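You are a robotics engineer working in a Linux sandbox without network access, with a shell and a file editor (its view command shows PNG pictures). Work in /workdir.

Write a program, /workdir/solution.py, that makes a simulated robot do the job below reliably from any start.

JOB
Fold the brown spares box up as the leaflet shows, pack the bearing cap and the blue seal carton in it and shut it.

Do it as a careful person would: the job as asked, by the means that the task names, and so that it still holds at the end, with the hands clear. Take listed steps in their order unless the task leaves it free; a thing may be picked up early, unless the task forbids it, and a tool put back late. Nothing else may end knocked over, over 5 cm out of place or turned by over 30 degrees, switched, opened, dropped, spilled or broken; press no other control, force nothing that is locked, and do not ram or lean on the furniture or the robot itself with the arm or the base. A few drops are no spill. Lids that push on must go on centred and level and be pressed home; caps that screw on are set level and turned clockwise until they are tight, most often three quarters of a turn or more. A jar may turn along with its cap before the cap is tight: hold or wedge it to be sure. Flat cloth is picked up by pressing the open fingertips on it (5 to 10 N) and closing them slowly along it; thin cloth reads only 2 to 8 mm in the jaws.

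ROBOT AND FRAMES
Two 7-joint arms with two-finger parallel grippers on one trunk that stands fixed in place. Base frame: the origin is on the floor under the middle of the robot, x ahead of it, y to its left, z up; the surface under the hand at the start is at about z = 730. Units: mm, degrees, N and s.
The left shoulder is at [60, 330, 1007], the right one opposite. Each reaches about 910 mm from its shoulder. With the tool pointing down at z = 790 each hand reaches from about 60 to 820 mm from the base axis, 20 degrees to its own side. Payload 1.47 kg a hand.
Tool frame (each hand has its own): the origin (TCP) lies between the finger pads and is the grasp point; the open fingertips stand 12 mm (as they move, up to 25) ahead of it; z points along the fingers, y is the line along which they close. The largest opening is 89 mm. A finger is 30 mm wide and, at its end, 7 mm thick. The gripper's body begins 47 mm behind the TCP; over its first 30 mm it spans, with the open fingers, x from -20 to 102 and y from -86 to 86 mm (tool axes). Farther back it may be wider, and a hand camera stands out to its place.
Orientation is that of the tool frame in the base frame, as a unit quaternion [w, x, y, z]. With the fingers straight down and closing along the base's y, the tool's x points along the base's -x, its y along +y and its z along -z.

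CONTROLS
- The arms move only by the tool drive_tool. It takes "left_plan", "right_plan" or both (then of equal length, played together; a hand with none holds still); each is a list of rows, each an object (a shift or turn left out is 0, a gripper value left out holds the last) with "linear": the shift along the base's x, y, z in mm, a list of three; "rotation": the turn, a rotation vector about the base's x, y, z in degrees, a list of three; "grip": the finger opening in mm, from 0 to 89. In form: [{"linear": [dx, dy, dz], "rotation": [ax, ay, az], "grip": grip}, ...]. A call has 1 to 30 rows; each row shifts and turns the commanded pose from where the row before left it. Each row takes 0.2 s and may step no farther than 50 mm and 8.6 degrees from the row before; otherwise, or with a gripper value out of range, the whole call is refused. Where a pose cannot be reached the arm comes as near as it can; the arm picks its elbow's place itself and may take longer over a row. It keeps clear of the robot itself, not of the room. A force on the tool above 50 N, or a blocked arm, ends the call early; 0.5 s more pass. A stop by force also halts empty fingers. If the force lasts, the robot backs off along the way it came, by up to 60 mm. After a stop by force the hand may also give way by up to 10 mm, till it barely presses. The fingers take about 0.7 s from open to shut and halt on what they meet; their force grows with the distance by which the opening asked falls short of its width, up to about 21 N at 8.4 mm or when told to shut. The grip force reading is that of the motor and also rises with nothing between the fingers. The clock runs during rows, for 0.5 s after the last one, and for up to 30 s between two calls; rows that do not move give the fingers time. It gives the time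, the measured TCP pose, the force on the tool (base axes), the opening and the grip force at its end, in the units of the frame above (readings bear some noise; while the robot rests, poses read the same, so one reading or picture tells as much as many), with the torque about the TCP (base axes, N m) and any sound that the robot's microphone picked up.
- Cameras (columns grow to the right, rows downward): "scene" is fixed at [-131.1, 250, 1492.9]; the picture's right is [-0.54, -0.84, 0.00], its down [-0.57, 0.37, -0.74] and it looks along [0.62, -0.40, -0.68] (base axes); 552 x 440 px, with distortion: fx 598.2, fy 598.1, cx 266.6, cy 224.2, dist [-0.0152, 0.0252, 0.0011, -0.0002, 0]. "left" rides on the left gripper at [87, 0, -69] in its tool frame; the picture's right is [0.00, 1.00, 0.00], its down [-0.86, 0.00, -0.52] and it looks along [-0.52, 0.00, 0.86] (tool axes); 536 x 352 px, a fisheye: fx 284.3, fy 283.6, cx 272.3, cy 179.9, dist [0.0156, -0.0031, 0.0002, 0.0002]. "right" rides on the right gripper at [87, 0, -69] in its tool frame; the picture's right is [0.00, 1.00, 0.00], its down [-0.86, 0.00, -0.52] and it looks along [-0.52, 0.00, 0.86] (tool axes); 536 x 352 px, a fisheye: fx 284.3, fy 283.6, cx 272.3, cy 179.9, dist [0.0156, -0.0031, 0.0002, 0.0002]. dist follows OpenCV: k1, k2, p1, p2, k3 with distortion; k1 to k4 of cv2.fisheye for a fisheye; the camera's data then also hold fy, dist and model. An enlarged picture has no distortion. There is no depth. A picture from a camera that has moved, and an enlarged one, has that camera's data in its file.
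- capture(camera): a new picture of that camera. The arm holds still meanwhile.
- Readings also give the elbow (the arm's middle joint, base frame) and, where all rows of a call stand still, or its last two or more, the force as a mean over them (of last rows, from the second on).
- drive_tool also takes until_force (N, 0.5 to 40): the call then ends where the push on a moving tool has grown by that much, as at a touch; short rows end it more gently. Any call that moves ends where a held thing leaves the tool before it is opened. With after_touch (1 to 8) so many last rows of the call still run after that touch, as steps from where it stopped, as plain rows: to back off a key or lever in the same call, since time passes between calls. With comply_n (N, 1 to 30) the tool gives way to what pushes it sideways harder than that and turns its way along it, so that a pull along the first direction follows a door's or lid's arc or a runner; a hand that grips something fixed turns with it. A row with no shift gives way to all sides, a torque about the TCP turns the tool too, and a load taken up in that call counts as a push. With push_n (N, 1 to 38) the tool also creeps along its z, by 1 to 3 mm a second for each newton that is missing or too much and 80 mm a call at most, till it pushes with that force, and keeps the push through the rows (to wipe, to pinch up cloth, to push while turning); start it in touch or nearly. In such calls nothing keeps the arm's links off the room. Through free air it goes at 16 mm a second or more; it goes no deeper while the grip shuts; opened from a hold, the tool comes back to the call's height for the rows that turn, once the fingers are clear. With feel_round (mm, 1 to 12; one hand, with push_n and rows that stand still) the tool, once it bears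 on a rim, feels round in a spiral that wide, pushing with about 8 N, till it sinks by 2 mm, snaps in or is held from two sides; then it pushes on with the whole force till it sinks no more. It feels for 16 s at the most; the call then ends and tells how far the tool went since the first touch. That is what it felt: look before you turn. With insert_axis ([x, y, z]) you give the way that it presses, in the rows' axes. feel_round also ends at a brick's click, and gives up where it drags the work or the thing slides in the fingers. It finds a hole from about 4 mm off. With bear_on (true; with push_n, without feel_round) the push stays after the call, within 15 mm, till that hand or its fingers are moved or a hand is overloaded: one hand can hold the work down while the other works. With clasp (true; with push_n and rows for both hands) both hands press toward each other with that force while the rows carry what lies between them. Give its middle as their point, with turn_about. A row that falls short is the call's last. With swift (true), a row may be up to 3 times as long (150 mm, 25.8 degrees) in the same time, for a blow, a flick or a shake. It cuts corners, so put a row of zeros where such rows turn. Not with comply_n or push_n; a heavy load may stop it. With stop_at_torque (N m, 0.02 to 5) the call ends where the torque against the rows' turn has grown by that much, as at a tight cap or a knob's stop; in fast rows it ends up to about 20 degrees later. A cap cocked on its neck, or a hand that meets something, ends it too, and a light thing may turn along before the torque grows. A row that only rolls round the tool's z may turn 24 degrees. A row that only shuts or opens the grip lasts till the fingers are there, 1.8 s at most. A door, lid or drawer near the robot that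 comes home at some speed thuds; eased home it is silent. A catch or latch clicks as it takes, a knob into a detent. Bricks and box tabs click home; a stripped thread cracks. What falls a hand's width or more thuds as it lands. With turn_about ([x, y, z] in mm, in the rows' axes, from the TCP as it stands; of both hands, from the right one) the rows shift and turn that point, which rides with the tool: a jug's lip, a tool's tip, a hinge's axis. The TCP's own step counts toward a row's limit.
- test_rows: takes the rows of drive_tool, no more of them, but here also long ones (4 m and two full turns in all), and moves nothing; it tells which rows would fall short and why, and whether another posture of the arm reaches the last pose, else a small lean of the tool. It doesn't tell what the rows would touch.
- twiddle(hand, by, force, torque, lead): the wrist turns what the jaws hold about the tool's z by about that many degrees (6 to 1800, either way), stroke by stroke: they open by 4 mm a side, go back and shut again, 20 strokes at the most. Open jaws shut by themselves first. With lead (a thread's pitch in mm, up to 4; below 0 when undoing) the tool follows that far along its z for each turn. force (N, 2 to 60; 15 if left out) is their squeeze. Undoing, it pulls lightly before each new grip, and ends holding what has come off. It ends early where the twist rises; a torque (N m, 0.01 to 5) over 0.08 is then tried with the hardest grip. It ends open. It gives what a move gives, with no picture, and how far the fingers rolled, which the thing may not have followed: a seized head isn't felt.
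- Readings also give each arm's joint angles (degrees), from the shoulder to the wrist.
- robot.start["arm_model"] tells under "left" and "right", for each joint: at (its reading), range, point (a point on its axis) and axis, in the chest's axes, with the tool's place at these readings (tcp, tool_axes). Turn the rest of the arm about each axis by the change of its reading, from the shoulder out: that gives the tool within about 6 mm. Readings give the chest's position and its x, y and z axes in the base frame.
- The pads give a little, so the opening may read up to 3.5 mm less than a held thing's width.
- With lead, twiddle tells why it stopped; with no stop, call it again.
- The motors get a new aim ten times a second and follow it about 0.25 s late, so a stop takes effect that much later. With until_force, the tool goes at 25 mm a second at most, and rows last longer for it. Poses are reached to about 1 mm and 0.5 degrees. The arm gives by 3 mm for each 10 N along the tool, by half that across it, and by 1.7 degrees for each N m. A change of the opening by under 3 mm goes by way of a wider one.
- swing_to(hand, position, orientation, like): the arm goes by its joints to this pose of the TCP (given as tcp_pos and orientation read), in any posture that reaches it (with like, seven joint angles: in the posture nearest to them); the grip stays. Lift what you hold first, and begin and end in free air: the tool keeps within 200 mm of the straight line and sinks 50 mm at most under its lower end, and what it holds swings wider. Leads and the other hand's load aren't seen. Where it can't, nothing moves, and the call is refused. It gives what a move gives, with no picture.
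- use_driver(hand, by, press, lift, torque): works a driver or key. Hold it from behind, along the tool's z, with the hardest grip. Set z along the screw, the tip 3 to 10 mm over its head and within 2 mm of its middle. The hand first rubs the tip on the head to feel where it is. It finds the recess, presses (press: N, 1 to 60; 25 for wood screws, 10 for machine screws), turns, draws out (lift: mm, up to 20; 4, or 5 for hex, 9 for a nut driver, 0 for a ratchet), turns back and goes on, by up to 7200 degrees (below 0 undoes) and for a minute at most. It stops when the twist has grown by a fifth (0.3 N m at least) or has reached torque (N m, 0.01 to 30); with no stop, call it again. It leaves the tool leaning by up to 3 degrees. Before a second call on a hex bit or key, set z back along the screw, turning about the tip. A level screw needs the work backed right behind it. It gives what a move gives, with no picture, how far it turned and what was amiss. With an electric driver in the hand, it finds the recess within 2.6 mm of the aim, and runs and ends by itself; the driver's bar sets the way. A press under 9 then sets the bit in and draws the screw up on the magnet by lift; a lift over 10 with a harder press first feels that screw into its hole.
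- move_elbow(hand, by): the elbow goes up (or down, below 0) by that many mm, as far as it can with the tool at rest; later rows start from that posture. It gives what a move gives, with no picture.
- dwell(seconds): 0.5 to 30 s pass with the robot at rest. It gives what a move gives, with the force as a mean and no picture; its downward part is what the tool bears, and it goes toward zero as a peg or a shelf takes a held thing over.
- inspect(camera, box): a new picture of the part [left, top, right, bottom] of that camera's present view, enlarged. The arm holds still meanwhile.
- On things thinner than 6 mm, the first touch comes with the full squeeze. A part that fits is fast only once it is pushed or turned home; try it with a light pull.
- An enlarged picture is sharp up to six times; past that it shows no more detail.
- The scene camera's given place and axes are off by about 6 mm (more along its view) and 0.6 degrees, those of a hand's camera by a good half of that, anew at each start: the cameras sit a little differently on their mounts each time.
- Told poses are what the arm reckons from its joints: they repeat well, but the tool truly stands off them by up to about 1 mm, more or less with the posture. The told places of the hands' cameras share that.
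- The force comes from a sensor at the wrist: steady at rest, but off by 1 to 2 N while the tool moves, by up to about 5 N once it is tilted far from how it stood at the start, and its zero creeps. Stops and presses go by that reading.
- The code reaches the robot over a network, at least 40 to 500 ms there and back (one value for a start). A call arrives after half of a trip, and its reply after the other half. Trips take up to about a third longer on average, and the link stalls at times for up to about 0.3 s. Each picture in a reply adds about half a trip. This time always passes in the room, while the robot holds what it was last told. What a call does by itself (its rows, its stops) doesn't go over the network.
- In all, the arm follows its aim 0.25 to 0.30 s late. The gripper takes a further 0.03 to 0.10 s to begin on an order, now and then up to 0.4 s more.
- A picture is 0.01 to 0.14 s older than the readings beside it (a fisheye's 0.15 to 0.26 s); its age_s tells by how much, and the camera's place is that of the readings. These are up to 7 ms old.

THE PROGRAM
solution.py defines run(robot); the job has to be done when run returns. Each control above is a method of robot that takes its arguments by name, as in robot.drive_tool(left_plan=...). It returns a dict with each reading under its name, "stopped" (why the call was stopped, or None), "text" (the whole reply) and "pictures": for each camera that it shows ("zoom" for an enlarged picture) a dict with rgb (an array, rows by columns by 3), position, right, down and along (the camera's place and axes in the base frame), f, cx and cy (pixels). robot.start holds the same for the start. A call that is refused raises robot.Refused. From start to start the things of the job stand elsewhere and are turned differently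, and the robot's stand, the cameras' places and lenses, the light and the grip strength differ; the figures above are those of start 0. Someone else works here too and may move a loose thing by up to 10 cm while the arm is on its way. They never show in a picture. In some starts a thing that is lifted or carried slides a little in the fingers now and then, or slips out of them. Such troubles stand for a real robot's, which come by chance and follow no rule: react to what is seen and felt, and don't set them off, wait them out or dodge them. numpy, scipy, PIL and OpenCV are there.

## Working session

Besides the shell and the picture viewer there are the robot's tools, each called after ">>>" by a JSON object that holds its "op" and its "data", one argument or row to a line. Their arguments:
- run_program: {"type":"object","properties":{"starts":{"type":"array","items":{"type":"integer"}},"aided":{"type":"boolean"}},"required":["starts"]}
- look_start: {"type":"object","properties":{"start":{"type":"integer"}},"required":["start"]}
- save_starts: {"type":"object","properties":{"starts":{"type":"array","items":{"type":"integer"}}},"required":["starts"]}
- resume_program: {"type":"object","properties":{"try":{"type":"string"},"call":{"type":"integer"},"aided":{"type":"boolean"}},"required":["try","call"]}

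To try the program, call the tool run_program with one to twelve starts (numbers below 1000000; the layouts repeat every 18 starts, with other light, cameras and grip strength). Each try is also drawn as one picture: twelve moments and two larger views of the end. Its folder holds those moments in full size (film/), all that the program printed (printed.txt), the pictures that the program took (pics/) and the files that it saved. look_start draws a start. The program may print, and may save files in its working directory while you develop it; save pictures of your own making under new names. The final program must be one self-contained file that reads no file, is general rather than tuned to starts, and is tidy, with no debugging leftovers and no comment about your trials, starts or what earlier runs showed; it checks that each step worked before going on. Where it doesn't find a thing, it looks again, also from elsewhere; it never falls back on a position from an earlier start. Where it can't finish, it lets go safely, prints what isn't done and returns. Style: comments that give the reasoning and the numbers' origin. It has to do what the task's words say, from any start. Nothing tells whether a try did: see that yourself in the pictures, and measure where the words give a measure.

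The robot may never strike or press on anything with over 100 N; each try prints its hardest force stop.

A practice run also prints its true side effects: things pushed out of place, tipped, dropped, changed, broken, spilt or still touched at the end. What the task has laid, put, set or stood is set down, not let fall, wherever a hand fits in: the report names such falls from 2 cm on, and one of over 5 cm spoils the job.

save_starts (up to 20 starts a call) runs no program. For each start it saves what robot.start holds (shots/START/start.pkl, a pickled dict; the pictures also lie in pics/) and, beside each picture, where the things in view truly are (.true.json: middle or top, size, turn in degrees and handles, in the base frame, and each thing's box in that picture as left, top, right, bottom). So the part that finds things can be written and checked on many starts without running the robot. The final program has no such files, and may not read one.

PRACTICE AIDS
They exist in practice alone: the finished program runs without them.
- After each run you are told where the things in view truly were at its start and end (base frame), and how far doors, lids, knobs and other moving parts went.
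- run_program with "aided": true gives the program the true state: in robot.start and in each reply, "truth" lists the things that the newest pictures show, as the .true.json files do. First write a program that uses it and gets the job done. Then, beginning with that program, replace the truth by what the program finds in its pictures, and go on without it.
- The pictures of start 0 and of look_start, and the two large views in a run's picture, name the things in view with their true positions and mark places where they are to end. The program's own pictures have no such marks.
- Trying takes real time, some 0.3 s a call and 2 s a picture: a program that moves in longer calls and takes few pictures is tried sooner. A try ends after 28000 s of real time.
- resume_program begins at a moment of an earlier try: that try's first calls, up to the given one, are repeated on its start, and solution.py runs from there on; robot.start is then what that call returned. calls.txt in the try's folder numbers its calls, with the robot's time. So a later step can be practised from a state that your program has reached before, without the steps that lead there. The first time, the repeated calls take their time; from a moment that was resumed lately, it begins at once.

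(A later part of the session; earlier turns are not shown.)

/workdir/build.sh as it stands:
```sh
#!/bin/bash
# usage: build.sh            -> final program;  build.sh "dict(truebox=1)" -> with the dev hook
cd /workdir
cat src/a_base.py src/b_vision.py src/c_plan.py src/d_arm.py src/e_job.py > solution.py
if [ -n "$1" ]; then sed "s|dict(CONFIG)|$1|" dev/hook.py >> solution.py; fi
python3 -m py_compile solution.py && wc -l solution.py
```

>>> {"op": "run_program", "data": {
  "starts": [2,7,17],
  "aided": true
}}

```text
start 2: the program ran to its end; ended at 212 s after 110 calls; force stops 0; side effects: spares box is still touched; picture: runs/063_start2/film.png
truly, at the start (base frame, mm): brown spares box middle [635.0, -262.0, 731.0], turned -174.0 degrees; bearing cap middle [608.0, -2.0, 742.0], turned 86.0 degrees; brown spares box inside top [635.0, -264.0, 733.0], turned -174.0 degrees; blue seal carton middle [569.0, 83.0, 741.0], turned -101.0 degrees; brown spares box right side middle [509.0, -275.0, 731.0], turned to 0.0 degrees (shut 90.0, open 0.0); brown spares box right back ear middle [520.0, -386.0, 731.0], turned to 0.0 degrees (shut 90.0, open 0.0); brown spares box right front ear middle [498.0, -163.0, 731.0], turned to -0.0 degrees (shut 90.0, open 0.0); brown spares box right lid wing middle [540.0, -495.0, 731.0], turned to 0.0 degrees (shut 90.0, open 0.0); brown spares box back wall middle [646.0, -374.0, 731.0], turned to -0.0 degrees (shut 90.0, open 0.0); brown spares box front wall middle [624.0, -151.0, 731.0], turned to -0.0 degrees (shut 90.0, open 0.0); gauge caddy middle [590.0, 345.0, 748.0], turned -90.0 degrees; brown spares box wall top middle [622.0, -122.0, 731.0], turned to -0.0 degrees (shut 90.0,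 open 0.0); brown spares box lid middle [656.0, -481.0, 731.0], turned to 0.0 degrees (shut 90.0, open 0.0); brown spares box inner wall middle [619.0, -94.0, 731.0], turned to -0.0 degrees (shut 90.0, open 0.0)
truly, at the end (base frame, mm): brown spares box middle [537.0, -266.0, 731.0], turned -175.0 degrees; bearing cap middle [608.0, -2.0, 742.0], turned 86.0 degrees; brown spares box inside top [537.0, -267.0, 733.0], turned -175.0 degrees; blue seal carton middle [569.0, 83.0, 741.0], turned -101.0 degrees; brown spares box front wall middle [527.0, -154.0, 732.0], turned to 0.1 degrees (shut 90.0, open 0.0); brown spares box wall top middle [524.0, -125.0, 732.0], turned to -0.0 degrees (shut 90.0, open 0.0); brown spares box right side middle [436.0, -275.0, 757.0], turned to 89.6 degrees (shut 90.0, open 0.0); brown spares box left side middle [636.0, -257.0, 757.0], turned to 93.7 degrees (shut 90.0, open 0.0); brown spares box inner wall middle [522.0, -97.0, 732.0], turned to -0.0 degrees (shut 90.0, open 0.0); brown spares box left back ear middle [663.0, -360.0, 758.0], turned to -37.8 degrees (shut 90.0, open 0.0); brown spares box right front ear middle [412.0, -167.0, 757.0], turned to -27.7 degrees (shut 90.0, open 0.0); brown spares box left front ear middle [645.0, -149.0, 758.0], turned to -37.8 degrees (shut 90.0, open 0.0); brown spares box back wall middle [547.0, -377.0, 732.0], turned to 0.1 degrees (shut 90.0, open 0.0); brown spares box right back ear middle [432.0, -384.0, 757.0], turned to -27.7 degrees (shut 90.0, open 0.0); brown spares box left lid wing middle [673.0, -477.0, 732.0], turned to 0.1 degrees (shut 90.0, open 0.0); brown spares box lid middle [557.0, -484.0, 732.0], turned to -0.1 degrees (shut 90.0, open 0.0)
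truly, parts that move: brown spares box right side turns from 90 (shut) to 0 (open) degrees: 0 at the start, 0 to 153.1 on the way, 89.6 at the end; brown spares box right back ear turns from 90 (shut) to 0 (open) degrees: 0 at the start, -53.2 to 0.1 on the way, -27.7 at the end; brown spares box right front ear turns from 90 (shut) to 0 (open) degrees: -0 at the start, -53.2 to -0 on the way, -27.7 at the end; brown spares box right lid wing turns from 90 (shut) to 0 (open) degrees: 0 at the start, 0 to 0.1 on the way, 0.1 at the end; brown spares box back wall turns from 90 (shut) to 0 (open) degrees: -0 at the start, -0.1 to 0.1 on the way, 0.1 at the end; brown spares box front wall turns from 90 (shut) to 0 (open) degrees: -0 at the start, -0 to 0.2 on the way, 0.1 at the end; brown spares box wall top turns from 90 (shut) to 0 (open) degrees: -0 at the start, -0 to -0 on the way, -0 at the end; brown spares box lid turns from 90 (shut) to 0 (open) degrees: 0 at the start, -0.1 to 0.1 on the way, -0.1 at the end

start 7: the program ran to its end; ended at 573 s after 313 calls; force stops 6, the hardest at 67 N; side effects: none; picture: runs/063_start7/film.png
truly, at the start (base frame, mm): brown spares box middle [475.0, -197.0, 732.0], turned 136.0 degrees; bearing cap middle [375.0, 50.0, 742.0], turned -161.0 degrees; brown spares box inside top [474.0, -198.0, 733.0], turned 136.0 degrees; blue seal carton middle [414.0, 161.0, 741.0], turned -178.0 degrees; brown spares box right front ear middle [460.0, -28.0, 732.0], turned to -0.0 degrees (shut 90.0, open 0.0); brown spares box left back ear middle [490.0, -365.0, 732.0], turned to 0.0 degrees (shut 90.0, open 0.0); brown spares box inner wall middle [592.0, -74.0, 732.0], turned to 0.0 degrees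 (shut 90.0, open 0.0); brown spares box wall top middle [572.0, -94.0, 732.0], turned to 0.0 degrees (shut 90.0, open 0.0); brown spares box back wall middle [398.0, -278.0, 732.0], turned to 0.0 degrees (shut 90.0, open 0.0); brown spares box left side middle [567.0, -284.0, 732.0], turned to 0.0 degrees (shut 90.0, open 0.0); brown spares box left lid wing middle [406.0, -439.0, 732.0], turned to 0.0 degrees (shut 90.0, open 0.0); brown spares box front wall middle [552.0, -115.0, 732.0], turned to -0.0 degrees (shut 90.0, open 0.0); brown spares box lid middle [324.0, -356.0, 732.0], turned to -0.0 degrees (shut 90.0, open 0.0); red stock carton middle [788.0, 140.0, 750.0], turned -89.0 degrees; brown spares box right side middle [383.0, -109.0, 732.0], turned to -0.0 degrees (shut 90.0, open 0.0); leaflet middle [764.0, -306.0, 863.0], turned -93.0 degrees
truly, at the end (base frame, mm): brown spares box middle [498.0, -111.0, 731.0], turned -172.0 degrees; bearing cap middle [342.0, 61.0, 742.0], turned -121.0 degrees; brown spares box inside top [498.0, -112.0, 733.0], turned -172.0 degrees; blue seal carton middle [414.0, 161.0, 741.0], turned -178.0 degrees; brown spares box right back ear middle [412.0, -236.0, 757.0], turned to 5.4 degrees (shut 90.0, open 0.0); brown spares box right side middle [394.0, -126.0, 757.0], turned to 81.5 degrees (shut 90.0, open 0.0); brown spares box back wall middle [514.0, -222.0, 731.0], turned to 0.0 degrees (shut 90.0, open 0.0); brown spares box left side middle [602.0, -96.0, 757.0], turned to 81.7 degrees (shut 90.0, open 0.0); brown spares box front wall middle [482.0, 0.0, 732.0], turned to 0.5 degrees (shut 90.0, open 0.0); brown spares box right front ear middle [377.0, -14.0, 757.0], turned to -1.3 degrees (shut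 90.0, open 0.0); brown spares box left back ear middle [616.0, -207.0, 757.0], turned to 4.4 degrees (shut 90.0, open 0.0); brown spares box lid middle [529.0, -328.0, 731.0], turned to -0.0 degrees (shut 90.0, open 0.0); brown spares box left front ear middle [587.0, 16.0, 757.0], turned to -1.0 degrees (shut 90.0, open 0.0); brown spares box right lid wing middle [414.0, -348.0, 732.0], turned to 0.6 degrees (shut 90.0, open 0.0); brown spares box wall top middle [478.0, 29.0, 732.0], turned to 0.5 degrees (shut 90.0, open 0.0); brown spares box inner wall middle [474.0, 57.0, 733.0], turned to 0.3 degrees (shut 90.0, open 0.0)
truly, parts that move: brown spares box right front ear turns from 90 (shut) to 0 (open) degrees: -0 at the start, -10.2 to 1.3 on the way, -1.3 at the end; brown spares box left back ear turns from 90 (shut) to 0 (open) degrees: 0 at the start, -3 to 30.1 on the way, 4.4 at the end; brown spares box inner wall turns from 90 (shut) to 0 (open) degrees: 0 at the start, 0 to 0.4 on the way, 0.3 at the end; brown spares box wall top turns from 90 (shut) to 0 (open) degrees: 0 at the start, 0 to 0.6 on the way, 0.5 at the end; brown spares box back wall turns from 90 (shut) to 0 (open) degrees: 0 at the start, 0 to 0.3 on the way, 0 at the end; brown spares box left side turns from 90 (shut) to 0 (open) degrees: 0 at the start, 0 to 138.7 on the way, 81.7 at the end; brown spares box left lid wing turns from 90 (shut) to 0 (open) degrees: 0 at the start, 0 to 0.9 on the way, 0.6 at the end; brown spares box front wall turns from 90 (shut) to 0 (open) degrees: -0 at the start, -0 to 0.7 on the way, 0.5 at the end
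Trying again: the right arm was stopped in row 16 (right hand): the force on the tool passed its limit at 67 N (the readings are from after the stop); the commanded pose is now the measured one
Trying again: the right arm was stopped in row 2 (left hand): the force on the tool passed its limit at 50 N (the readings are from after the stop); the commanded pose is now the measured one
Trying again: the panel did not come up
Trying again: the right arm was stopped in row 15 (right hand): the force on the tool passed its limit at 62 N (the readings are from after the stop); the commanded pose is now the measured one
Trying again: the right arm was stopped in row 16 (left hand): the force on the tool passed its limit at 50 N (the readings are from after the stop); the commanded pose is now the measured one
Trying again: the panel did not come up
Trying again: the right arm was stopped in row 1 (right hand): the force on the tool passed its limit at 63 N (the readings are from after the stop); the commanded pose is now the measured one
Trying again: the panel did not come up
Not finished: the right arm was stopped in row 1 (right hand): the force on the tool passed its limit at 64 N (the readings are from after the stop); the commanded pose is now the measured one.  Folded: [('side', 1)]; packed: []; the lid is not shut.

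start 17: the program ran to its end; ended at 208 s after 108 calls; force stops 0; side effects: spares box is still touched; picture: runs/063_start17/film.png
truly, at the start (base frame, mm): brown spares box middle [382.0, -170.0, 731.0], turned -163.0 degrees; bearing cap middle [592.0, -7.0, 742.0], turned 80.0 degrees; brown spares box inside top [383.0, -172.0, 733.0], turned -163.0 degrees; blue seal carton middle [376.0, 94.0, 741.0], turned 24.0 degrees; brown spares box left front ear middle [471.0, -26.0, 731.0], turned to -0.0 degrees (shut 90.0, open 0.0); brown spares box inner wall middle [333.0, -8.0, 731.0], turned to -0.0 degrees (shut 90.0, open 0.0); brown spares box wall top middle [342.0, -35.0, 731.0], turned to -0.0 degrees (shut 90.0, open 0.0); brown spares box front wall middle [350.0, -62.0, 731.0], turned to -0.0 degrees (shut 90.0, open 0.0); brown spares box left side middle [504.0, -133.0, 731.0], turned to 0.0 degrees (shut 90.0, open 0.0); brown spares box back wall middle [415.0, -278.0, 731.0], turned to -0.0 degrees (shut 90.0, open 0.0); brown spares box right back ear middle [293.0, -314.0, 731.0], turned to 0.0 degrees (shut 90.0, open 0.0); gauge caddy middle [440.0, 345.0, 748.0], turned -90.0 degrees; brown spares box lid middle [445.0, -380.0, 731.0], turned to 0.0 degrees (shut 90.0, open 0.0); brown spares box right side middle [260.0, -207.0, 731.0], turned to 0.0 degrees (shut 90.0, open 0.0); brown spares box right lid wing middle [335.0, -417.0, 731.0], turned to 0.0 degrees (shut 90.0, open 0.0); brown spares box left back ear middle [536.0, -240.0, 731.0], turned to 0.0 degrees (shut 90.0, open 0.0)
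truly, at the end (base frame, mm): brown spares box middle [468.0, -350.0, 731.0], turned -170.0 degrees; bearing cap middle [592.0, -7.0, 742.0], turned 80.0 degrees; brown spares box inside top [468.0, -351.0, 733.0], turned -170.0 degrees; blue seal carton middle [376.0, 94.0, 741.0], turned 24.0 degrees; brown spares box front wall middle [449.0, -239.0, 732.0], turned to 0.1 degrees (shut 90.0, open 0.0); brown spares box wall top middle [444.0, -210.0, 732.0], turned to -0.0 degrees (shut 90.0, open 0.0); brown spares box right side middle [368.0, -366.0, 757.0], turned to 91.1 degrees (shut 90.0, open 0.0); brown spares box left side middle [568.0, -333.0, 757.0], turned to 89.8 degrees (shut 90.0, open 0.0); brown spares box inner wall middle [439.0, -182.0, 732.0], turned to -0.0 degrees (shut 90.0, open 0.0); brown spares box right front ear middle [335.0, -262.0, 757.0], turned to -30.0 degrees (shut 90.0, open 0.0); brown spares box right back ear middle [372.0, -475.0, 757.0], turned to -30.0 degrees (shut 90.0, open 0.0); brown spares box left front ear middle [567.0, -225.0, 757.0], turned to -37.3 degrees (shut 90.0, open 0.0); brown spares box back wall middle [486.0, -460.0, 732.0], turned to 0.1 degrees (shut 90.0, open 0.0); brown spares box left back ear middle [602.0, -434.0, 757.0], turned to -37.3 degrees (shut 90.0, open 0.0); brown spares box right lid wing middle [390.0, -589.0, 732.0], turned to 0.0 degrees (shut 90.0, open 0.0); brown spares box lid middle [504.0, -566.0, 732.0], turned to -0.1 degrees (shut 90.0, open 0.0)
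truly, parts that move: brown spares box left front ear turns from 90 (shut) to 0 (open) degrees: -0 at the start, -68.1 to -0 on the way, -37.3 at the end; brown spares box inner wall turns from 90 (shut) to 0 (open) degrees: -0 at the start, -0 to -0 on the way, -0 at the end; brown spares box wall top turns from 90 (shut) to 0 (open) degrees: -0 at the start, -0 to -0 on the way, -0 at the end; brown spares box front wall turns from 90 (shut) to 0 (open) degrees: -0 at the start, -0 to 0.2 on the way, 0.1 at the end; brown spares box left side turns from 90 (shut) to 0 (open) degrees: 0 at the start, 0 to 157.7 on the way, 89.8 at the end; brown spares box back wall turns from 90 (shut) to 0 (open) degrees: -0 at the start, -0.1 to 0.1 on the way, 0.1 at the end; brown spares box right back ear turns from 90 (shut) to 0 (open) degrees: 0 at the start, -56.4 to 0.2 on the way, -30 at the end; brown spares box lid turns from 90 (shut) to 0 (open) degrees: 0 at the start, -0.1 to 0.1 on the way, -0.1 at the end
```

```bash
cd /workdir; ./build.sh; for r in runs/063_*; do echo $r; sed -n '/FORCED/,/hold.hover/p' $r/log.txt | grep -v stand_by | sed 's/ \+/ /g; s/\[ /[/g; s/make_ready\.//' | cut -c1-125; grep "=====\|STOP\|PRINT" $r/log.txt | cut -c1-110; done
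```

```text
1512 solution.py
runs/063_start17
FORCED DRAG [381.7 -170.3 16.7] [420. -202.5 16.7]
30 56s locate.hover r [-0.3 -149.3 149.3] F [0. 0. -0.3] g0.0 o [0 0 0] | | [-0.4 -0.1 -0. ]
located [382.2 -169.8 16.6] err [0.2 0.2 -0.2]
33 60s slide_box r [-0.3 -65.7 8.6] F [0.4 -0.5 -0.3] g0.0 o [0 0 0] | | [0.2 0.2 -0.2]
34 62s bear_down.touch r [0. -65.3 2.2] F [0. -0.3 0.7] g0.0 o [0 0 0] | | [0.2 0.2 -0.2] T
35 64s slide_box.bear_down r [0. -65.3 2.1] F [-1.3 -0.1 4. ] g0.0 o [0 0 0] | | [0.2 0.2 -0.2]
36 66s slide_box.bear_down r [0. -65.4 2. ] F [-2.1 -1.5 9.8] g0.0 o [0 0 0] | | [0. 0.2 -0.2]
37 68s slide_box.bear_down r [0. -65.3 2. ] F [0.2 -0.8 8.4] g0.0 o [0 0 0] | | [0. 0.2 -0.2]
38 70s slide_box r [24.4 -105.9 2.2] F [-2.6 3.7 10.6] g0.0 o [0 0 0] | | [-19.1 23.8 -0. ]
39 71s slide_box.rise r [-2.7 -66.2 21.1] F [-0. 0.6 0.1] g0.0 o [0 0 0] | | [7.9 -17.7 0.2]
40 72s slide_box.rise r [-2.8 -65.4 110.5] F [0.2 -0.4 -0.2] g0.0 o [0 0 0] | | [7.9 -17.7 0.2]
41 74s locate.hover r [-0.1 -149.9 150.2] F [-0.1 0.1 -0.1] g0.0 o [0 0 0] | | [7.9 -17.7 0.1]
located [407. -187.4 16.6] err [-0.3 0.5 -0.1]
45 80s hold.hover l [-3.7 40.1 116.3] F [0. -0.2 0. ] g0.0 o [0 0 0] | | [-0.3 0.6 -0.1]
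===== ('make_ready', ('side', 1), 2) call 28 [ 381.7 -170.3 16.7]
===== ('make_ready', ('side', -1), -37) call 69 [ 406.9 -187.6 16.6] Ls=94 LF=-37 LB=-37
===== ('make_ready', ('ears', -1), 13) call 108 [ 464.4 -349.5 8.7] Ls=90 Rs=91 LF=-37 RF=-30 LB=-37 RB=-30
runs/063_start2
FORCED DRAG [634.6 -261.9 5.6] [544.6 -261.9 5.6]
32 63s locate.hover r [0.8 -149.3 150.2] F [0.7 0.2 -0.2] g0.0 o [0 0 0] | | [-0.5 0.2 -0. ]
located [634.3 -261.8 5.5] err [-0.8 0.4 -0. ]
35 67s slide_box r [0.2 -66.1 9.7] F [-0.1 -0.5 -0.3] g0.0 o [0 0 0] | | [-0.8 0.4 -0.1]
36 69s bear_down.touch r [0.9 -66.1 2.5] F [0.1 0.1 0.5] g0.0 o [0 0 0] | | [-0.9 0.4 -0.1] T
37 71s slide_box.bear_down r [1.2 -66. 2.3] F [-1.9 -0.1 5.5] g0.0 o [0 0 0] | | [-1.1 0.4 -0. ]
38 72s slide_box.bear_down r [1.2 -66. 2.2] F [-1.2 -0.9 11. ] g0.0 o [0 0 0] | | [-1.1 0.4 -0. ]
39 75s slide_box r [-84.7 -57.6 2.1] F [4.6 -0. 9.7] g0.0 o [0 0 0] | | [61.8 -7.4 -0.5]
40 77s slide_box.rise r [-0.5 -66. 17.8] F [0.4 -0. 0. ] g0.0 o [0 0 0] | | [-26.3 1.7 -0.4]
41 78s slide_box.rise r [-0.7 -66.1 110.2] F [0.3 0.2 -0.2] g0.0 o [0 0 0] | | [-26.3 1.7 -0.4]
42 80s locate.hover r [-0.6 -149.4 150.3] F [0.4 -0.1 0. ] g0.0 o [0 0 0] | | [-26.4 1.7 -0.4]
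located [569.6 -260. 6.1] err [-1.2 1. 0.2]
46 87s hold.hover l [0.4 40.8 116.2] F [0.1 -0.2 -0.1] g0.0 o [0 0 0] | | [-1.2 1. 0.2]
===== ('make_ready', ('side', -1), 9) call 30 [ 634.6 -261.9 5.6]
===== ('make_ready', ('side', 1), -8) call 69 [ 571. -261.4 6. ] Rs=90 RF=-28 RB=-28
===== ('make_ready', ('ears', -1), 43) call 110 [ 537.9 -264.2 6.1] Ls=94 Rs=90 LF=-38 RF=-28 LB=-38 RB=-28
runs/063_start7
FORCED DRAG [474.6 -197.3 -43.6] [405.7 -255.2 -43.6]
32 65s locate.hover r [-0.1 -149.3 149.4] F [0.1 -0.3 0.3] g0.0 o [0 0 0] | | [0.2 -0.2 -0.1]
located [474.9 -197.1 -43.6] err [0.3 0.2 -0.1]
35 69s slide_box r [0.3 -65.2 9.5] F [-0.3 0.1 0.4] g0.0 o [0 0 0] | | [0.3 0.2 -0.1]
36 71s bear_down.touch r [-0.3 -64.9 2.3] F [-0.3 -0.1 0.8] g0.0 o [0 0 0] | | [0.1 0. -0. ] T
37 73s slide_box.bear_down r [-0.2 -64.8 2.2] F [-1.1 -0.1 6.3] g0.0 o [0 0 0] | | [0.1 0. -0. ]
38 74s slide_box.bear_down r [-0.2 -64.8 2.1] F [-1.7 -1.2 9.6] g0.0 o [0 0 0] | | [0. -0.1 -0. ]
39 78s slide_box r [-9. -150.7 2.1] F [-0.6 4.5 8.6] g0.0 o [0 0 0] | | [1.3 28.1 -0. ]
40 79s slide_box.rise r [-1.3 -65.3 22. ] F [-0.2 -0.2 0.3] g0.0 o [0 0 0] | | [-9.3 -61.7 -0. ]
41 80s slide_box.rise r [-1.4 -66.1 109.9] F [-0.1 -0.2 0.5] g0.0 o [0 0 0] | | [-9.3 -61.7 -0. ]
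46 91s locate.hover r [-0.3 -149.6 150.1] F [-0. -0.4 0.5] g0.0 o [0 0 0] | | [-9.2 -61.8 -0. ]
located [414.5 -260.2 -43.6] err [0.7 -59.4 -0.1]
50 97s hold.hover l [0.4 40.8 116.2] F [0.3 0.3 0. ] g0.0 o [0 0 0] | | [0.6 -59.4 -0.1]
===== ('make_ready', ('side', 1), 35) call 30 [ 474.6 -197.3 -43.6]
68 131s fold.fold_panel r [ 75.1 -43.2 49.9] F [ 1.7 -2.2 7.6] g41.2 o [-1 0 3] | Ls=79 LB=25 | [ 1.6 -60.1 -0
PRINT Trying again: the right arm was stopped in row 16 (right hand): the force on the tool passed its limit a
===== ('make_ready', ('side', 1), 15) call 72 [ 415. -261.3 -43.7] Ls=47 LB=13
95 186s fold.fold_panel r [ 68. -39.2 10.2] F [-0.8 0.3 13.2] g33.7 o [-1 0 2] | Ls=136 LF=-5 fw=0 | [ 10. -57
PRINT Trying again: the right arm was stopped in row 2 (left hand): the force on the tool passed its limit at 
===== ('make_ready', ('side', 1), 16) call 99 [ 421.3 -255.5 -44. ] Ls=82 LB=6
PRINT Trying again: the panel did not come up
===== ('make_ready', ('side', 1), 13) call 128 [ 419.9 -244.5 -43.5] Ls=75 LB=4
150 286s fold.fold_panel r [ 70.4 -42.4 17.8] F [ 0.1 -3.3 13.5] g30.7 o [-8 4 29] | Ls=136 LF=-5 | [ 6.2 -53.
151 287s fold.fold_panel r [ 62.3 -42.1 26.6] F [0.5 0.1 4.2] g24.4 o [-8 3 29] | Ls=133 LF=-1 | [ 6.2 -53.9 -
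===== ('make_ready', ('side', -1), -80) call 153 [ 418.2 -241.2 -42.8] Ls=82 LB=6
191 361s fold.fold_panel r [-58.7 -44.1 46.4] F [-0. -0.2 0.6] g28.7 o [1 1 2] | Rs=46 RB=17 | [ -8.5 -51.8 -2
PRINT Trying again: the right arm was stopped in row 15 (right hand): the force on the tool passed its limit a
===== ('make_ready', ('side', -1), 11) call 195 [ 476. -171.7 5.6] Ls=82 Rs=46 LB=4 RB=17
210 398s fold.fold_panel r [-57.3 -43.5 39.6] F [-1.6 1.6 2.9] g25.7 o [1 0 1] | Rs=116 RF=-1 RB=2 wt=1 Rw=1 |
PRINT Trying again: the right arm was stopped in row 16 (left hand): the force on the tool passed its limit at
===== ('make_ready', ('side', -1), 24) call 214 [ 484.4 -170.4 8.5] Ls=82 Rs=66 LB=4 RB=9
PRINT Trying again: the panel did not come up
===== ('make_ready', ('side', -1), 38) call 242 [ 498.1 -168.9 8.3] Ls=82 Rs=64 LB=4 RB=9
259 481s fold.fold_panel r [-48.3 -44.6 31.8] F [-3.3 -0.9 9.1] g30.4 o [0 2 4] | Rs=137 RF=-3 RB=-1 | [ -5.5 
PRINT Trying again: the right arm was stopped in row 1 (right hand): the force on the tool passed its limit at
===== ('make_ready', ('side', -1), 35) call 263 [ 494.5 -165.4 8.4] Ls=82 Rs=79 LB=4 RB=6
PRINT Trying again: the panel did not come up
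===== ('make_ready', ('side', -1), 41) call 292 [ 501.5 -166.4 8.2] Ls=82 Rs=75 LB=4 RB=6
309 567s fold.fold_panel r [-50. -45.9 30. ] F [-1.5 0.4 3. ] g45.2 o [-1 1 3] | Rs=133 RF=-1 RB=0 | [ -2.2 -5
PRINT Not finished: the right arm was stopped in row 1 (right hand): the force on the tool passed its limit at
```

```bash
cd /workdir && ls && wc -l src/*.py src_ok060/*.py && diff -r src src_ok060 | head -150
```

```text
__pycache__
build.sh
dev
pics
runs
shots
solution.py
src
src_bak_ctx1954
src_ok052
src_ok056
src_ok058
src_ok060
start0
tmp
   115 src/a_base.py
   326 src/b_vision.py
   252 src/c_plan.py
   178 src/d_arm.py
   641 src/e_job.py
   115 src_ok060/a_base.py
   326 src_ok060/b_vision.py
   241 src_ok060/c_plan.py
   178 src_ok060/d_arm.py
   632 src_ok060/e_job.py
  3004 total
diff -r src/c_plan.py src_ok060/c_plan.py
47,51c47,49
< # Hand, place and camera's azimuth for sliding the box.  It is pinched by either side, or by the
< # front wall, above any item beside it, once the raised lid is in the right hand's way.  The flat
< # blank is pressed at its centre of weight, where a drag does not turn it.
< HANDLES = {1: ('right', (103, -20, 20), -90), -1: ('right', (-103, -20, 20), -90),
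<            'front': ('left', (0, 83.4, 34), 0), 'flat': ('right', (0, -66, 10), -45)}
---
> # Hand, place and camera's azimuth for pinching a standing wall to slide the box: either side, or
> # the front wall, above any item beside it, once the raised lid is in the right hand's way.
> HANDLES = {1: ('right', (103, -20, 20), -90), -1: ('right', (-103, -20, 20), -90), 0: ('left', (0, 83.4, 34), 0)}
221d218
<         yaws = [box.yaw] if handle == 'flat' else np.arange(-30, 31, 3)
223c220
<                                      yaws, indexing='ij'), -1).reshape(-1, 3)
---
>                                      np.arange(-30, 31, 3), indexing='ij'), -1).reshape(-1, 3)
243,250d239
< 
<     def slide(self, box, folded, steps):
<         """The handle and the goal of a slide that makes the first of the steps easier, or None."""
<         handles = ['front'] if 'back' in folded else [s for s in (1, -1) if ('side', s) in folded] or ['flat']
<         handle = max(handles, key=lambda s: self.suits(box, ('handle', s)))
<         goal = self.better_place(box, folded, steps, handle)
<         if goal is not None and self.suits(goal, steps[0]) > self.suits(box, steps[0]) + 5:
<             return handle, goal
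diff -r src/e_job.py src_ok060/e_job.py
145,149c145,150
<         """Slide the box to where the next steps have reach and room.  False if there is no such place."""
<         plan = self.planner.slide(self.box, self.folded, steps)
<         if plan is None:
<             return False
<         handle, goal = plan
---
>         """Pinch a standing wall and slide the box to where the next steps have reach and room."""
>         handles = [0] if 'back' in self.folded else [s for s in (1, -1) if ('side', s) in self.folded]
>         handle = max(handles, key=lambda s: self.planner.suits(self.box, ('handle', s)))
>         goal = self.planner.better_place(self.box, self.folded, steps, handle)
>         if goal is None or self.planner.suits(goal, steps[0]) < self.planner.suits(self.box, steps[0]) + 5:
>             return
157c158
<         def at(t, z, grip):
---
>         def pinch(t, z, grip):
160,170c161,164
<         if handle == 'flat':                        # the fingertips grip the card better than the bench does
<             hand.move([at(0, 110, 0), at(0, low, 0)], step=30)
<             hand.bear_down(10)
<             hand.aim = hand.pose()
<             hand.shift(goal.origin - self.box.origin, step=8, push_n=10, insert_axis=[0, 0, -1])
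<         else:
<             hand.move([at(0, 110, 44), at(0, low, 44)], step=30)
<             if not 1 < hand.grip(0) < 12:
<                 raise Trouble('the wall is not between the fingers')
<             hand.move([at(t, low, 0) for t in np.linspace(0.1, 1, 10)], step=15)
<             hand.grip(44)
---
>         hand.move([pinch(0, 110, 44), pinch(0, low, 44)], step=30)
>         if not 1 < hand.grip(0) < 12:
>             raise Trouble('the wall is not between the fingers')
>         hand.move([pinch(t, low, 0) for t in np.linspace(0.1, 1, 10)], step=15)
171a166
>         hand.grip(44)
173,175d167
<         if handle == 'flat':                        # it may have lagged behind
<             self.locate(hand)
<         return True
183,185c175,176
<             for _ in range(2):                      # a second slide may get round what stopped the first
<                 if self.planner.suits(self.box, steps[0]) >= 0 or not self.slide_box(steps):
<                     break
---
>             if self.folded and self.planner.suits(self.box, steps[0]) < 0:
>                 self.slide_box(steps)
```

```bash
cd /workdir && cat src_ok060/a_base.py src_ok060/b_vision.py
```

```text
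"""Fold a die-cut mailer box, pack a bearing cap and a seal carton in it and shut it.

The folds follow the leaflet: sides, ears, front wall with its inner wall, flap and wings, back
wall and lid.  For each one a hand presses the card onto the bench, the other hand's camera finds
the box by its creases, and that hand bends the panel far enough over that it springs back to about
upright.  Between folds the box is slid along the bench where the arms need reach or room.
"""
import re

import cv2
import numpy as np
from scipy import ndimage
from scipy.optimize import least_squares
from scipy.spatial.transform import Rotation

# ---------------------------------------------------------------------------------------------
# Dimensions (mm).  Box frame: origin on the bench under the middle of the base panel, +y toward
# the front wall (the robot's left), +x toward the far side.  The blank's figures are measured
# from rectified top views of it, the gripper's from pictures of the fingers.
# ---------------------------------------------------------------------------------------------
BENCH_Z = 730.0
CARD = 3.0
PIVOT_Z = 1.5                   # creases turn about the middle of the card
SIDE_X, SIDE_EDGE = 101.5, 153.0
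EAR_Y, EAR_END = 83.2, 142.0
WALL_Y = 86.6                   # front wall at +, back wall at -
ROLL_Y, INNER_Y, FRONT_EDGE = 137.8, 144.4, 194.8
LID_Y, FLAP_Y, FLAP_EDGE = -137.5, -300.6, -345.0
WING_X, WING_EDGE = 97.0, 141.5
RIM_Z = 54.0

SHOULDER = {'left': np.array([60., 330., 1007.]), 'right': np.array([60., -330., 1007.])}
CAMERA_AT = np.array([87., 0., -69.])       # in the tool frame
CAMERA_TILT = 31.2                          # between the camera's axis and the tool's
PAD_HALF = 15.0                             # half the width of a finger
WRIST_BACK, WRIST_OFFSET = 247.0, 76.0      # TCP to the wrist's level, and that level to its centre
ELBOW_OUT = 35.0                            # more than the hand ever leans outward in a stroke


def tip_z(opening):
    """How far the fingertips stand ahead of the TCP at this opening."""
    return float(np.interp(opening, [0, 15, 30, 45, 60, 75, 89], [25, 25.4, 25, 23.7, 21.3, 17.5, 12]))


class Trouble(Exception):
    """A step has not worked."""


# ---------------------------------------------------------------------------------------------
# Geometry
# ---------------------------------------------------------------------------------------------
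def cosd(a):
    return np.cos(np.radians(a))


def sind(a):
    return np.sin(np.radians(a))


def wrap(a):
    return (a + 180) % 360 - 180


def turn(vector):
    """Rotation matrix of a rotation vector in degrees."""
    return Rotation.from_rotvec(np.radians(vector)).as_matrix()


def turn_vector(matrix):
    return np.degrees(Rotation.from_matrix(matrix).as_rotvec())


def about_z(angle):
    return turn([0, 0, angle])


def tool(camera, lean=0, toward=0):
    """Fingers down, the camera on the side of azimuth `camera`, the wrist leaning `toward`."""
    return turn([-lean * sind(toward), lean * cosd(toward), 0]) @ about_z(camera) @ np.diag([1., -1., -1.])


def arc(y, z, radius, angle):
    """Point on a circle about a crease that runs along x."""
    return y + radius * cosd(angle), z + radius * sind(angle)


class Frame:
    """A frame that lies on the bench."""

    def __init__(self, x, y, yaw):
        self.x, self.y, self.yaw = float(x), float(y), float(yaw)
        self.origin = np.array([x, y, BENCH_Z], float)
        self.axes = about_z(yaw)

    def __iter__(self):
        return iter((self.x, self.y, self.yaw))

    def point(self, p):
        return self.origin + np.asarray(p, float) @ self.axes.T

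    def local(self, p):
        return (np.asarray(p, float) - self.origin) @ self.axes

    def child(self, x, y, yaw=0):
        return Frame(*self.point([x, y, 0])[:2], self.yaw + yaw)

    def pose(self, p, rotation, spot, grip=None):
        """Waypoint that puts `spot` (tool frame) at p, with p and rotation given in this frame."""
        r = self.axes @ rotation
        return self.point(p) - r @ np.asarray(spot, float), r, grip


WORLD = Frame(0, 0, 0)


# ---------------------------------------------------------------------------------------------
# Seeing
# ---------------------------------------------------------------------------------------------
class View:
    """A picture of a hand's camera.  `mount` corrects the told camera: shift (mm), turn (deg).

    Colours are log ratios to that of the bench and the card, which fill most of every picture and
    are much alike.  That takes out the camera's brightness and colour cast."""

    def __init__(self, picture, mount=np.zeros(6)):
        self.picture, self.mount = picture, mount
        log = np.log(picture['rgb'].astype(np.float32) + 4)
        warm = log[..., 0] - log[..., 2] > 0.25
        bright = log[..., 1] > np.percentile(log[..., 1], 75) - 0.5
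        self.log = log - np.median(log[warm & bright], 0)

    def camera(self, mount=None):
        mount = self.mount if mount is None else mount
        axes = np.array([self.picture[k] for k in ('right', 'down', 'along')], float).T
        return np.array(self.picture['position']) + axes @ mount[:3], axes @ turn(mount[3:])

    def pixels(self, points, mount=None):
        position, axes = self.camera(mount)
        d = (points - position) @ axes
        radius = np.maximum(np.hypot(d[..., 0], d[..., 1]), 1e-9)
        angle = np.arctan2(radius, d[..., 2])
        scale = angle * np.polyval([*self.picture['dist'][::-1], 1], angle ** 2) / radius
        return np.stack([self.picture['f'] * scale * d[..., 0] + self.picture['cx'],
                         self.picture['fy'] * scale * d[..., 1] + self.picture['cy']], -1)

    def sample(self, points):
        """Log colours at these points of the room; NaN outside the picture."""
        uv = self.pixels(points).astype(np.float32).reshape(points.shape[0], -1, 2)
        out = cv2.remap(self.log, uv[..., 0], uv[..., 1], cv2.INTER_LINEAR,
                        borderMode=cv2.BORDER_CONSTANT, borderValue=(np.nan,) * 3)
        return out.reshape(points.shape)


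def grid(frame, xs, ys, z):
    x, y = np.meshgrid(xs, ys, indexing='ij')
    return frame.point(np.stack([x, y, np.full(x.shape, float(z))], -1))


def brown(log):
    """Card or bench.  Shaded card is up to 1.25 darker, the fingers 1.6 or more; grey is 0.45 less warm."""
    with np.errstate(invalid='ignore'):
        return (log[..., 0] - log[..., 2] > -0.2) & (log[..., 1] > -1.42)


# A crease is a dark line about 5 mm wide; the two of the rolled wall merge to one of 12 mm.
# Each entry: the part whose folding hides it, its two ends and its width.
CREASES = [('back', (-38, -WALL_Y), (38, -WALL_Y), 5), ('back', (-95, LID_Y), (95, LID_Y), 5),
           ('flap', (-90, FLAP_Y), (90, FLAP_Y), 5),
           ('front', (-34, WALL_Y), (34, WALL_Y), 5),
           ('front', (-98, (ROLL_Y + INNER_Y) / 2), (98, (ROLL_Y + INNER_Y) / 2), 12)]
for _s in (1, -1):
    CREASES += [(('side', _s), (_s * SIDE_X, -78), (_s * SIDE_X, 78), 5),
                (('side', _s), (_s * 110, EAR_Y), (_s * 150, EAR_Y), 5),
                (('side', _s), (_s * 110, -EAR_Y), (_s * 150, -EAR_Y), 5),
                (('ears', 1), (_s * 81, WALL_Y), (_s * 99, WALL_Y), 5),
                (('ears', -1), (_s * 42, -WALL_Y), (_s * 99, -WALL_Y), 5),
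                (('wing', _s), (_s * WING_X, -294), (_s * WING_X, -146), 5)]


# A standing panel is darker than what lies flat, and its foot stays put however far it leans.
# Each entry: the part whose folding raises it, the foot's two ends and the panel's thickness.
FEET = [('front', (-95, 83.4), (95, 83.4), 9.6), ('flap', (-88, FLAP_Y), (88, FLAP_Y), CARD)]
for _s in (1, -1):
    FEET += [(('side', _s), (_s * SIDE_X, -72), (_s * SIDE_X, 72), CARD),
             (('wing', _s), (_s * WING_X, -275), (_s * WING_X, -155), CARD),
             ('front', (_s * 66, -EAR_Y), (_s * 96, -EAR_Y), CARD)]


def box_lines(folded):
    """The lines on the bench by which the box is found at this stage: (end, end, width, is a foot)."""
    lines = ([(a, b, width, False) for part, a, b, width in CREASES if part not in folded]
             + [(a, b, width, True) for part, a, b, width in FEET if part in folded])
    return [line for line in lines if 'back' not in folded or line[0][1] > -WALL_Y]


def search_box(views, lines, middle, half, yaws):
    """Coarse pose of the box within `half` of a place: the best match of its lines in top views."""
    step, best = 2.0, (-np.inf, None)
    line = np.arange(-half - 360, half + 360, step)
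    tops = []
    for view in views:
        log = view.sample(grid(WORLD, middle.x + line, middle.y + line, CARD))
        known = ndimage.binary_erosion(brown(log), iterations=3)
        tops.append((np.nan_to_num(log.mean(-1)), known.astype(np.float32), view.camera()[0]))
    for yaw in yaws:
        frame = Frame(middle.x, middle.y, yaw)
        warp = cv2.getRotationMatrix2D((len(line) / 2,) * 2, -yaw, 1)
        maps, count = np.zeros((2, 2, len(line), len(line)), np.float32), 0     # crease or foot, and its axis
        for grey, known, camera in tops:
            grey, known = (cv2.warpAffine(a, warp, a.shape) for a in (grey, known))
            count = count + known
            for axis in (0, 1):
                smooth = cv2.blur(cv2.GaussianBlur(grey, (0, 0), 1.0), (5, 1) if axis == 0 else (1, 5))
                before, after = np.roll(smooth, 4, axis), np.roll(smooth, -4, axis)
                away = np.expand_dims(np.sign(line - frame.local(camera)[axis]), 1 - axis)
                crease = (before + after) / 2 - smooth - np.abs(before - after) / 4
                foot = away * (np.roll(smooth, 1, axis) - np.roll(smooth, -1, axis)) / 3
                maps[:, axis] += known * np.clip([crease, foot], -0.06, 0.06)       # a crease is about that deep
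        maps /= np.maximum(count, 1)
        score = 0
        for a, b, _, foot in lines:
            n, axis = int(np.hypot(b[0] - a[0], b[1] - a[1]) / step), int(a[0] != b[0])
            total = cv2.boxFilter(maps[int(foot), axis], -1, (n, 1) if axis == 0 else (1, n), normalize=False)
            score = score + np.roll(total, [-int(round((p + q) / 2 / step)) for p, q in zip(a, b)], (0, 1))
        score[np.hypot(*np.meshgrid(line, line)) > half] = -np.inf
        i, j = np.unravel_index(np.argmax(score), score.shape)
        if score[i, j] > best[0]:
            best = (score[i, j], frame.child(line[i], line[j]))
    return best


class Sighting:
    """Short pieces of the box's lines, with how strongly a view shows each at offsets across it."""

    STEP = 0.5

    def __init__(self, view, frame, lines, reach):
        self.view, self.frame = view, frame
        self.offsets = np.arange(-reach - 14, reach + 14.1, self.STEP)
        middles, normals, responses = [], [], []
        for a, b, width, foot in lines:
            a, b = np.array([*a, CARD]), np.array([*b, CARD])
            length = np.linalg.norm(b - a)
            along = (b - a) / length
            normal = np.array([-along[1], along[0], 0])
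            normal *= np.copysign(1, (a - frame.local(view.camera()[0])) @ normal)      # away from the camera
            a -= foot * width / 2 * normal
            count = max(1, round(length / 26))
            for t in (np.arange(count) + 0.5) * length / count:
                run = np.linspace(-0.5, 0.5, 20) * length / count
                patch = a + (t + run)[:, None, None] * along + self.offsets[:, None] * normal
                middles.append(a + t * along)
                normals.append(normal)
                responses.append(self._response(view.sample(frame.point(patch)), width, foot))
        self.middles, self.normals, self.responses = np.array(middles), np.array(normals), np.array(responses)

    def _response(self, log, width, foot):
        """Depth of a dark line of this width, or for a foot the step to dark, which is 3 times as strong."""
        grey = np.nan_to_num(log.mean(-1)).mean(0)
        gap = round((1.5 if foot else width / 2 + 3.5) / self.STEP)
        smooth = ndimage.gaussian_filter1d(grey, (0.7 if foot else width / 4) / self.STEP)
        before, after = np.roll(smooth, gap), np.roll(smooth, -gap)
        step = before - after
        if foot:                                    # less the slope of the soft shadow in front of it
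            strength = (step - np.maximum(np.roll(step, 4 * gap), 0)) / 3
        else:
            strength = (before + after) / 2 - smooth - np.abs(step) / 4
        clear = ndimage.minimum_filter1d(brown(log).mean(0) > 0.6, 2 * gap + 5, mode='constant')
        return np.where(clear, strength, 0)

    def across(self, dx, dy, dyaw):
        """Each piece's offset if the box stood moved by this much."""
        dx, dy, a = (np.asarray(v, float)[..., None] for v in (dx, dy, np.radians(dyaw)))
        x, y = self.middles[:, 0], self.middles[:, 1]
        return (dx - a * y) * self.normals[:, 0] + (dy + a * x) * self.normals[:, 1]

    def best_shift(self, reach):
        """The pose within reach that puts most pieces on a line; single strong lines count little."""
        line = np.arange(-reach, reach + 0.1, 1.0)
        dx, dy, dyaw = np.meshgrid(line, line, np.linspace(-1, 1, 21) * reach / 4, indexing='ij')
        index = np.rint((self.across(dx, dy, dyaw) - self.offsets[0]) / self.STEP).astype(int)
        index = np.clip(index, 0, len(self.offsets) - 1)
        score = np.tanh(np.maximum(self.responses, 0) / 0.08)[np.arange(len(self.middles)), index].sum(-1)
        best = np.unravel_index(np.argmax(score), score.shape)
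        return self.frame.child(dx[best], dy[best], dyaw[best])

    def marks(self):
        """For the pieces seen within 3 mm of their place: the ray (camera axes), the piece and its normal."""
        near = np.abs(self.offsets) <= 3
        peaks = np.argmax(self.responses[:, near], 1)
        seen = (self.responses[:, near].max(1) > 0.03) & (peaks > 0) & (peaks < near.sum() - 1)
        points = self.frame.point(self.middles + self.offsets[near][peaks][:, None] * self.normals)
        position, axes = self.view.camera()
        return ((points - position) @ axes)[seen], self.middles[seen], self.normals[seen]


def mark_errors(view, marks, frame, mount=None):
    """How far across its line each mark's ray meets the box (mm)."""
    rays, middles, normals = marks
    position, axes = view.camera(mount)
    rays = rays @ axes.T
    hits = position + rays * ((BENCH_Z + middles[:, 2] - position[2]) / rays[:, 2])[:, None]
    return ((frame.local(hits) - middles) * normals).sum(1)


def fit_box(view, guess, lines, reach=14):
    """The box's pose near `guess`, and the number of pieces that agree with it in x and in y."""
    frame = Sighting(view, guess, lines, reach).best_shift(reach)
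    for _ in range(2):
        marks = Sighting(view, frame, lines, 3).marks()
        start = np.array(list(frame))
        # The weak pull toward the start only settles directions in which no line was seen.
        errors = lambda p: np.r_[mark_errors(view, marks, Frame(*p)), 0.05 * (p - start)]
        frame = Frame(*least_squares(errors, start, loss='cauchy', f_scale=0.8).x)
    agree = np.abs(mark_errors(view, marks, frame)) < 1.5
    return frame, np.abs(marks[2][agree, :2]).sum(0)


def calibrate(views, guess, lines):
    """Fit the flat blank and the mounts of both cameras together.  views: {hand: [View, ...]}."""
    marks = [(k, view, Sighting(view, fit_box(view, guess, lines)[0], lines, 3).marks())
             for k, hand in enumerate(views) for view in views[hand]]
    spread = np.tile([2.5, 2.5, 2.5, 0.35, 0.35, 0.35], len(views))     # the stated mounting errors

    def errors(p):
        return np.concatenate([mark_errors(view, m, Frame(*p[:3]), p[3 + 6 * k:9 + 6 * k])
                               for k, view, m in marks] + [p[3:] / spread])

    p = least_squares(errors, np.r_[list(guess), np.zeros(len(spread))], loss='soft_l1').x
    return Frame(*p[:3]), {hand: p[3 + 6 * k:9 + 6 * k] for k, hand in enumerate(views)}


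def lid_is_shut(view, box):
    """Seen from the front, a tucked flap leaves a black slot inside the front wall.  A flush lid is
    bright right behind that slot; a raised one shows its shaded flap there."""
    ys = np.arange(55., 90.)
    light = np.nanmedian(view.sample(grid(box, np.r_[-80:-40:2, 40:80:2], ys, RIM_Z))[..., 1], 0)
    slot = 13 + np.argmin(light[13:])
    return light[slot] < -1 and light[slot - 8] > -0.45


def tints(log):
    """Redness, yellowness and brightness."""
    d = cv2.GaussianBlur(log, (3, 3), 0)
    return d[..., 0] - d[..., 1], d[..., 1] - d[..., 2], d[..., 1]


class Bench:
    """The bench's front edge, and how far each place on it is from anything that stands there."""

    STEP = 3.0
    XS, YS = np.arange(100, 950, STEP), np.arange(-800, 560, STEP)

    def __init__(self, views, items):
        bare = np.zeros((len(self.XS), len(self.YS)), bool)
        for view in views:
            red, yellow, light = tints(view.sample(grid(WORLD, self.XS, self.YS, 0)))
            with np.errstate(invalid='ignore'):
                bare |= (np.abs(red) < 0.1) & (np.abs(yellow) < 0.13) & (light > -0.5)
        labels, _ = ndimage.label(ndimage.binary_opening(bare, iterations=2))
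        bare = labels == np.argmax(np.bincount(labels[labels > 0]))
        # The blank may overhang and the fingers hide stretches, hence a fit that ignores outliers.
        seen = bare.any(0)
        first, ys = self.XS[bare.argmax(0)[seen]] - self.STEP / 2, self.YS[seen]
        self.edge = least_squares(lambda p: p[0] + p[1] * ys - first, [np.median(first), 0],
                                  loss='cauchy', f_scale=3).x
        points = grid(WORLD, self.XS, self.YS, 0)
        taken = ~bare & (self.support(points) > 12)
        for item in items:                          # these may be moved, so they are kept apart
            taken &= np.linalg.norm(points - item.origin, axis=-1) > 52
        self.distance = ndimage.distance_transform_edt(~ndimage.binary_opening(taken)) * self.STEP

    def support(self, points):
        """How far points lie behind the front edge."""
        return points[..., 0] - self.edge[0] - self.edge[1] * points[..., 1]

    def room(self, points):
        i = np.clip(np.rint((points[..., 0] - self.XS[0]) / self.STEP), 0, len(self.XS) - 1).astype(int)
        j = np.clip(np.rint((points[..., 1] - self.YS[0]) / self.STEP), 0, len(self.YS) - 1).astype(int)
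        return self.distance[i, j]


# Length, width and height of the two items as they may lie: a carton that slips can land on its edge.
ITEMS = {'bearing cap': [(80, 24, 24)], 'seal carton': [(45, 45, 22), (45, 22, 45)]}


class Item(Frame):
    """Where an item lies, x along its length."""

    def __init__(self, x, y, yaw, size):
        super().__init__(x, y, yaw)
        self.size = size
        self.length, self.width, _ = size

    def corners(self, half_length, half_width, azimuth=0):
        signs = np.array([[x, y, 0] for x in (-1, 1) for y in (-1, 1)])
        return self.child(0, 0, azimuth).point(signs * [half_length, half_width, 0])


def item_blobs(view, name, size, near):
    """Blobs of the item's colour that lie on bare bench or card, each with how ill it fits its shape."""
    length, width, height = size
    step, xs, ys = 1.2, np.arange(150, 900, 1.2), np.arange(-750, 520, 1.2)
    if near is not None:
        step, xs, ys = 0.7, near.x + np.arange(-160, 160, 0.7), near.y + np.arange(-160, 160, 0.7)
    # Halfway up, the sides that show beyond the top leave the outline's middle where it is.
    log = view.sample(grid(WORLD, xs, ys, height / 2))
    red, yellow, light = tints(log)
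    with np.errstate(invalid='ignore'):
        bare = (np.abs(red + yellow) < 0.25) & (light > -1.2)
        if name == 'seal carton':                   # blue is 1.15 less warm than card, grey 0.5
            coloured = (red + yellow < -0.8) & (light > -1.3)
        else:
            coloured = (np.abs(red + yellow + 0.5) < 0.25) & (light > -0.9)
    brush = np.ones((round(4 / step),) * 2)
    mask = ndimage.binary_closing(coloured, brush, iterations=2)
    mask = ndimage.binary_opening(ndimage.binary_fill_holes(mask), brush, iterations=2)
    for contour in cv2.findContours(mask.astype(np.uint8), cv2.RETR_EXTERNAL, cv2.CHAIN_APPROX_NONE)[0]:
        (j, i), (a, b), angle = cv2.minAreaRect(contour)
        fill = cv2.contourArea(contour) / max(a * b, 1)     # on its side, the cap's arch fills only 0.6
        misfit = max(abs(max(a, b) * step - length - 3) / 16, abs(min(a, b) * step - width - 4) / 14,
                     (1 - fill) / 0.5)              # blur and visible sides add 3 to 4 mm
        if misfit < 1:
            ring, body = np.zeros((2, *mask.shape), np.uint8)
            cv2.fillPoly(body, [contour], 1)
            around = cv2.boxPoints(((j, i), (a + 16 / step, b + 16 / step), angle))
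            cv2.polylines(ring, [around.astype(np.int32)], True, 1)
            blob = Item(xs[0] + i * step, ys[0] + j * step, 90 - angle if a > b else -angle, size)
            x, y, z = blob.local(view.camera()[0])
            slant = np.hypot(x, y) / z              # seen flatter than 45 degrees, tall things mimic the items
            solid = coloured[body > 0].mean() > 0.65        # unlike a blue ring on the gauge caddy
            if solid and bare[ring > 0].mean() > 0.6 and slant < 1:
                yield misfit + slant / 2, blob


def find_item(views, name, near=None):
    """The blob that fits the item best, or None."""
    blobs = [blob for view in views for size in ITEMS[name] for blob in item_blobs(view, name, size, near)]
    return min(blobs, key=lambda blob: blob[0])[1] if blobs else None
```

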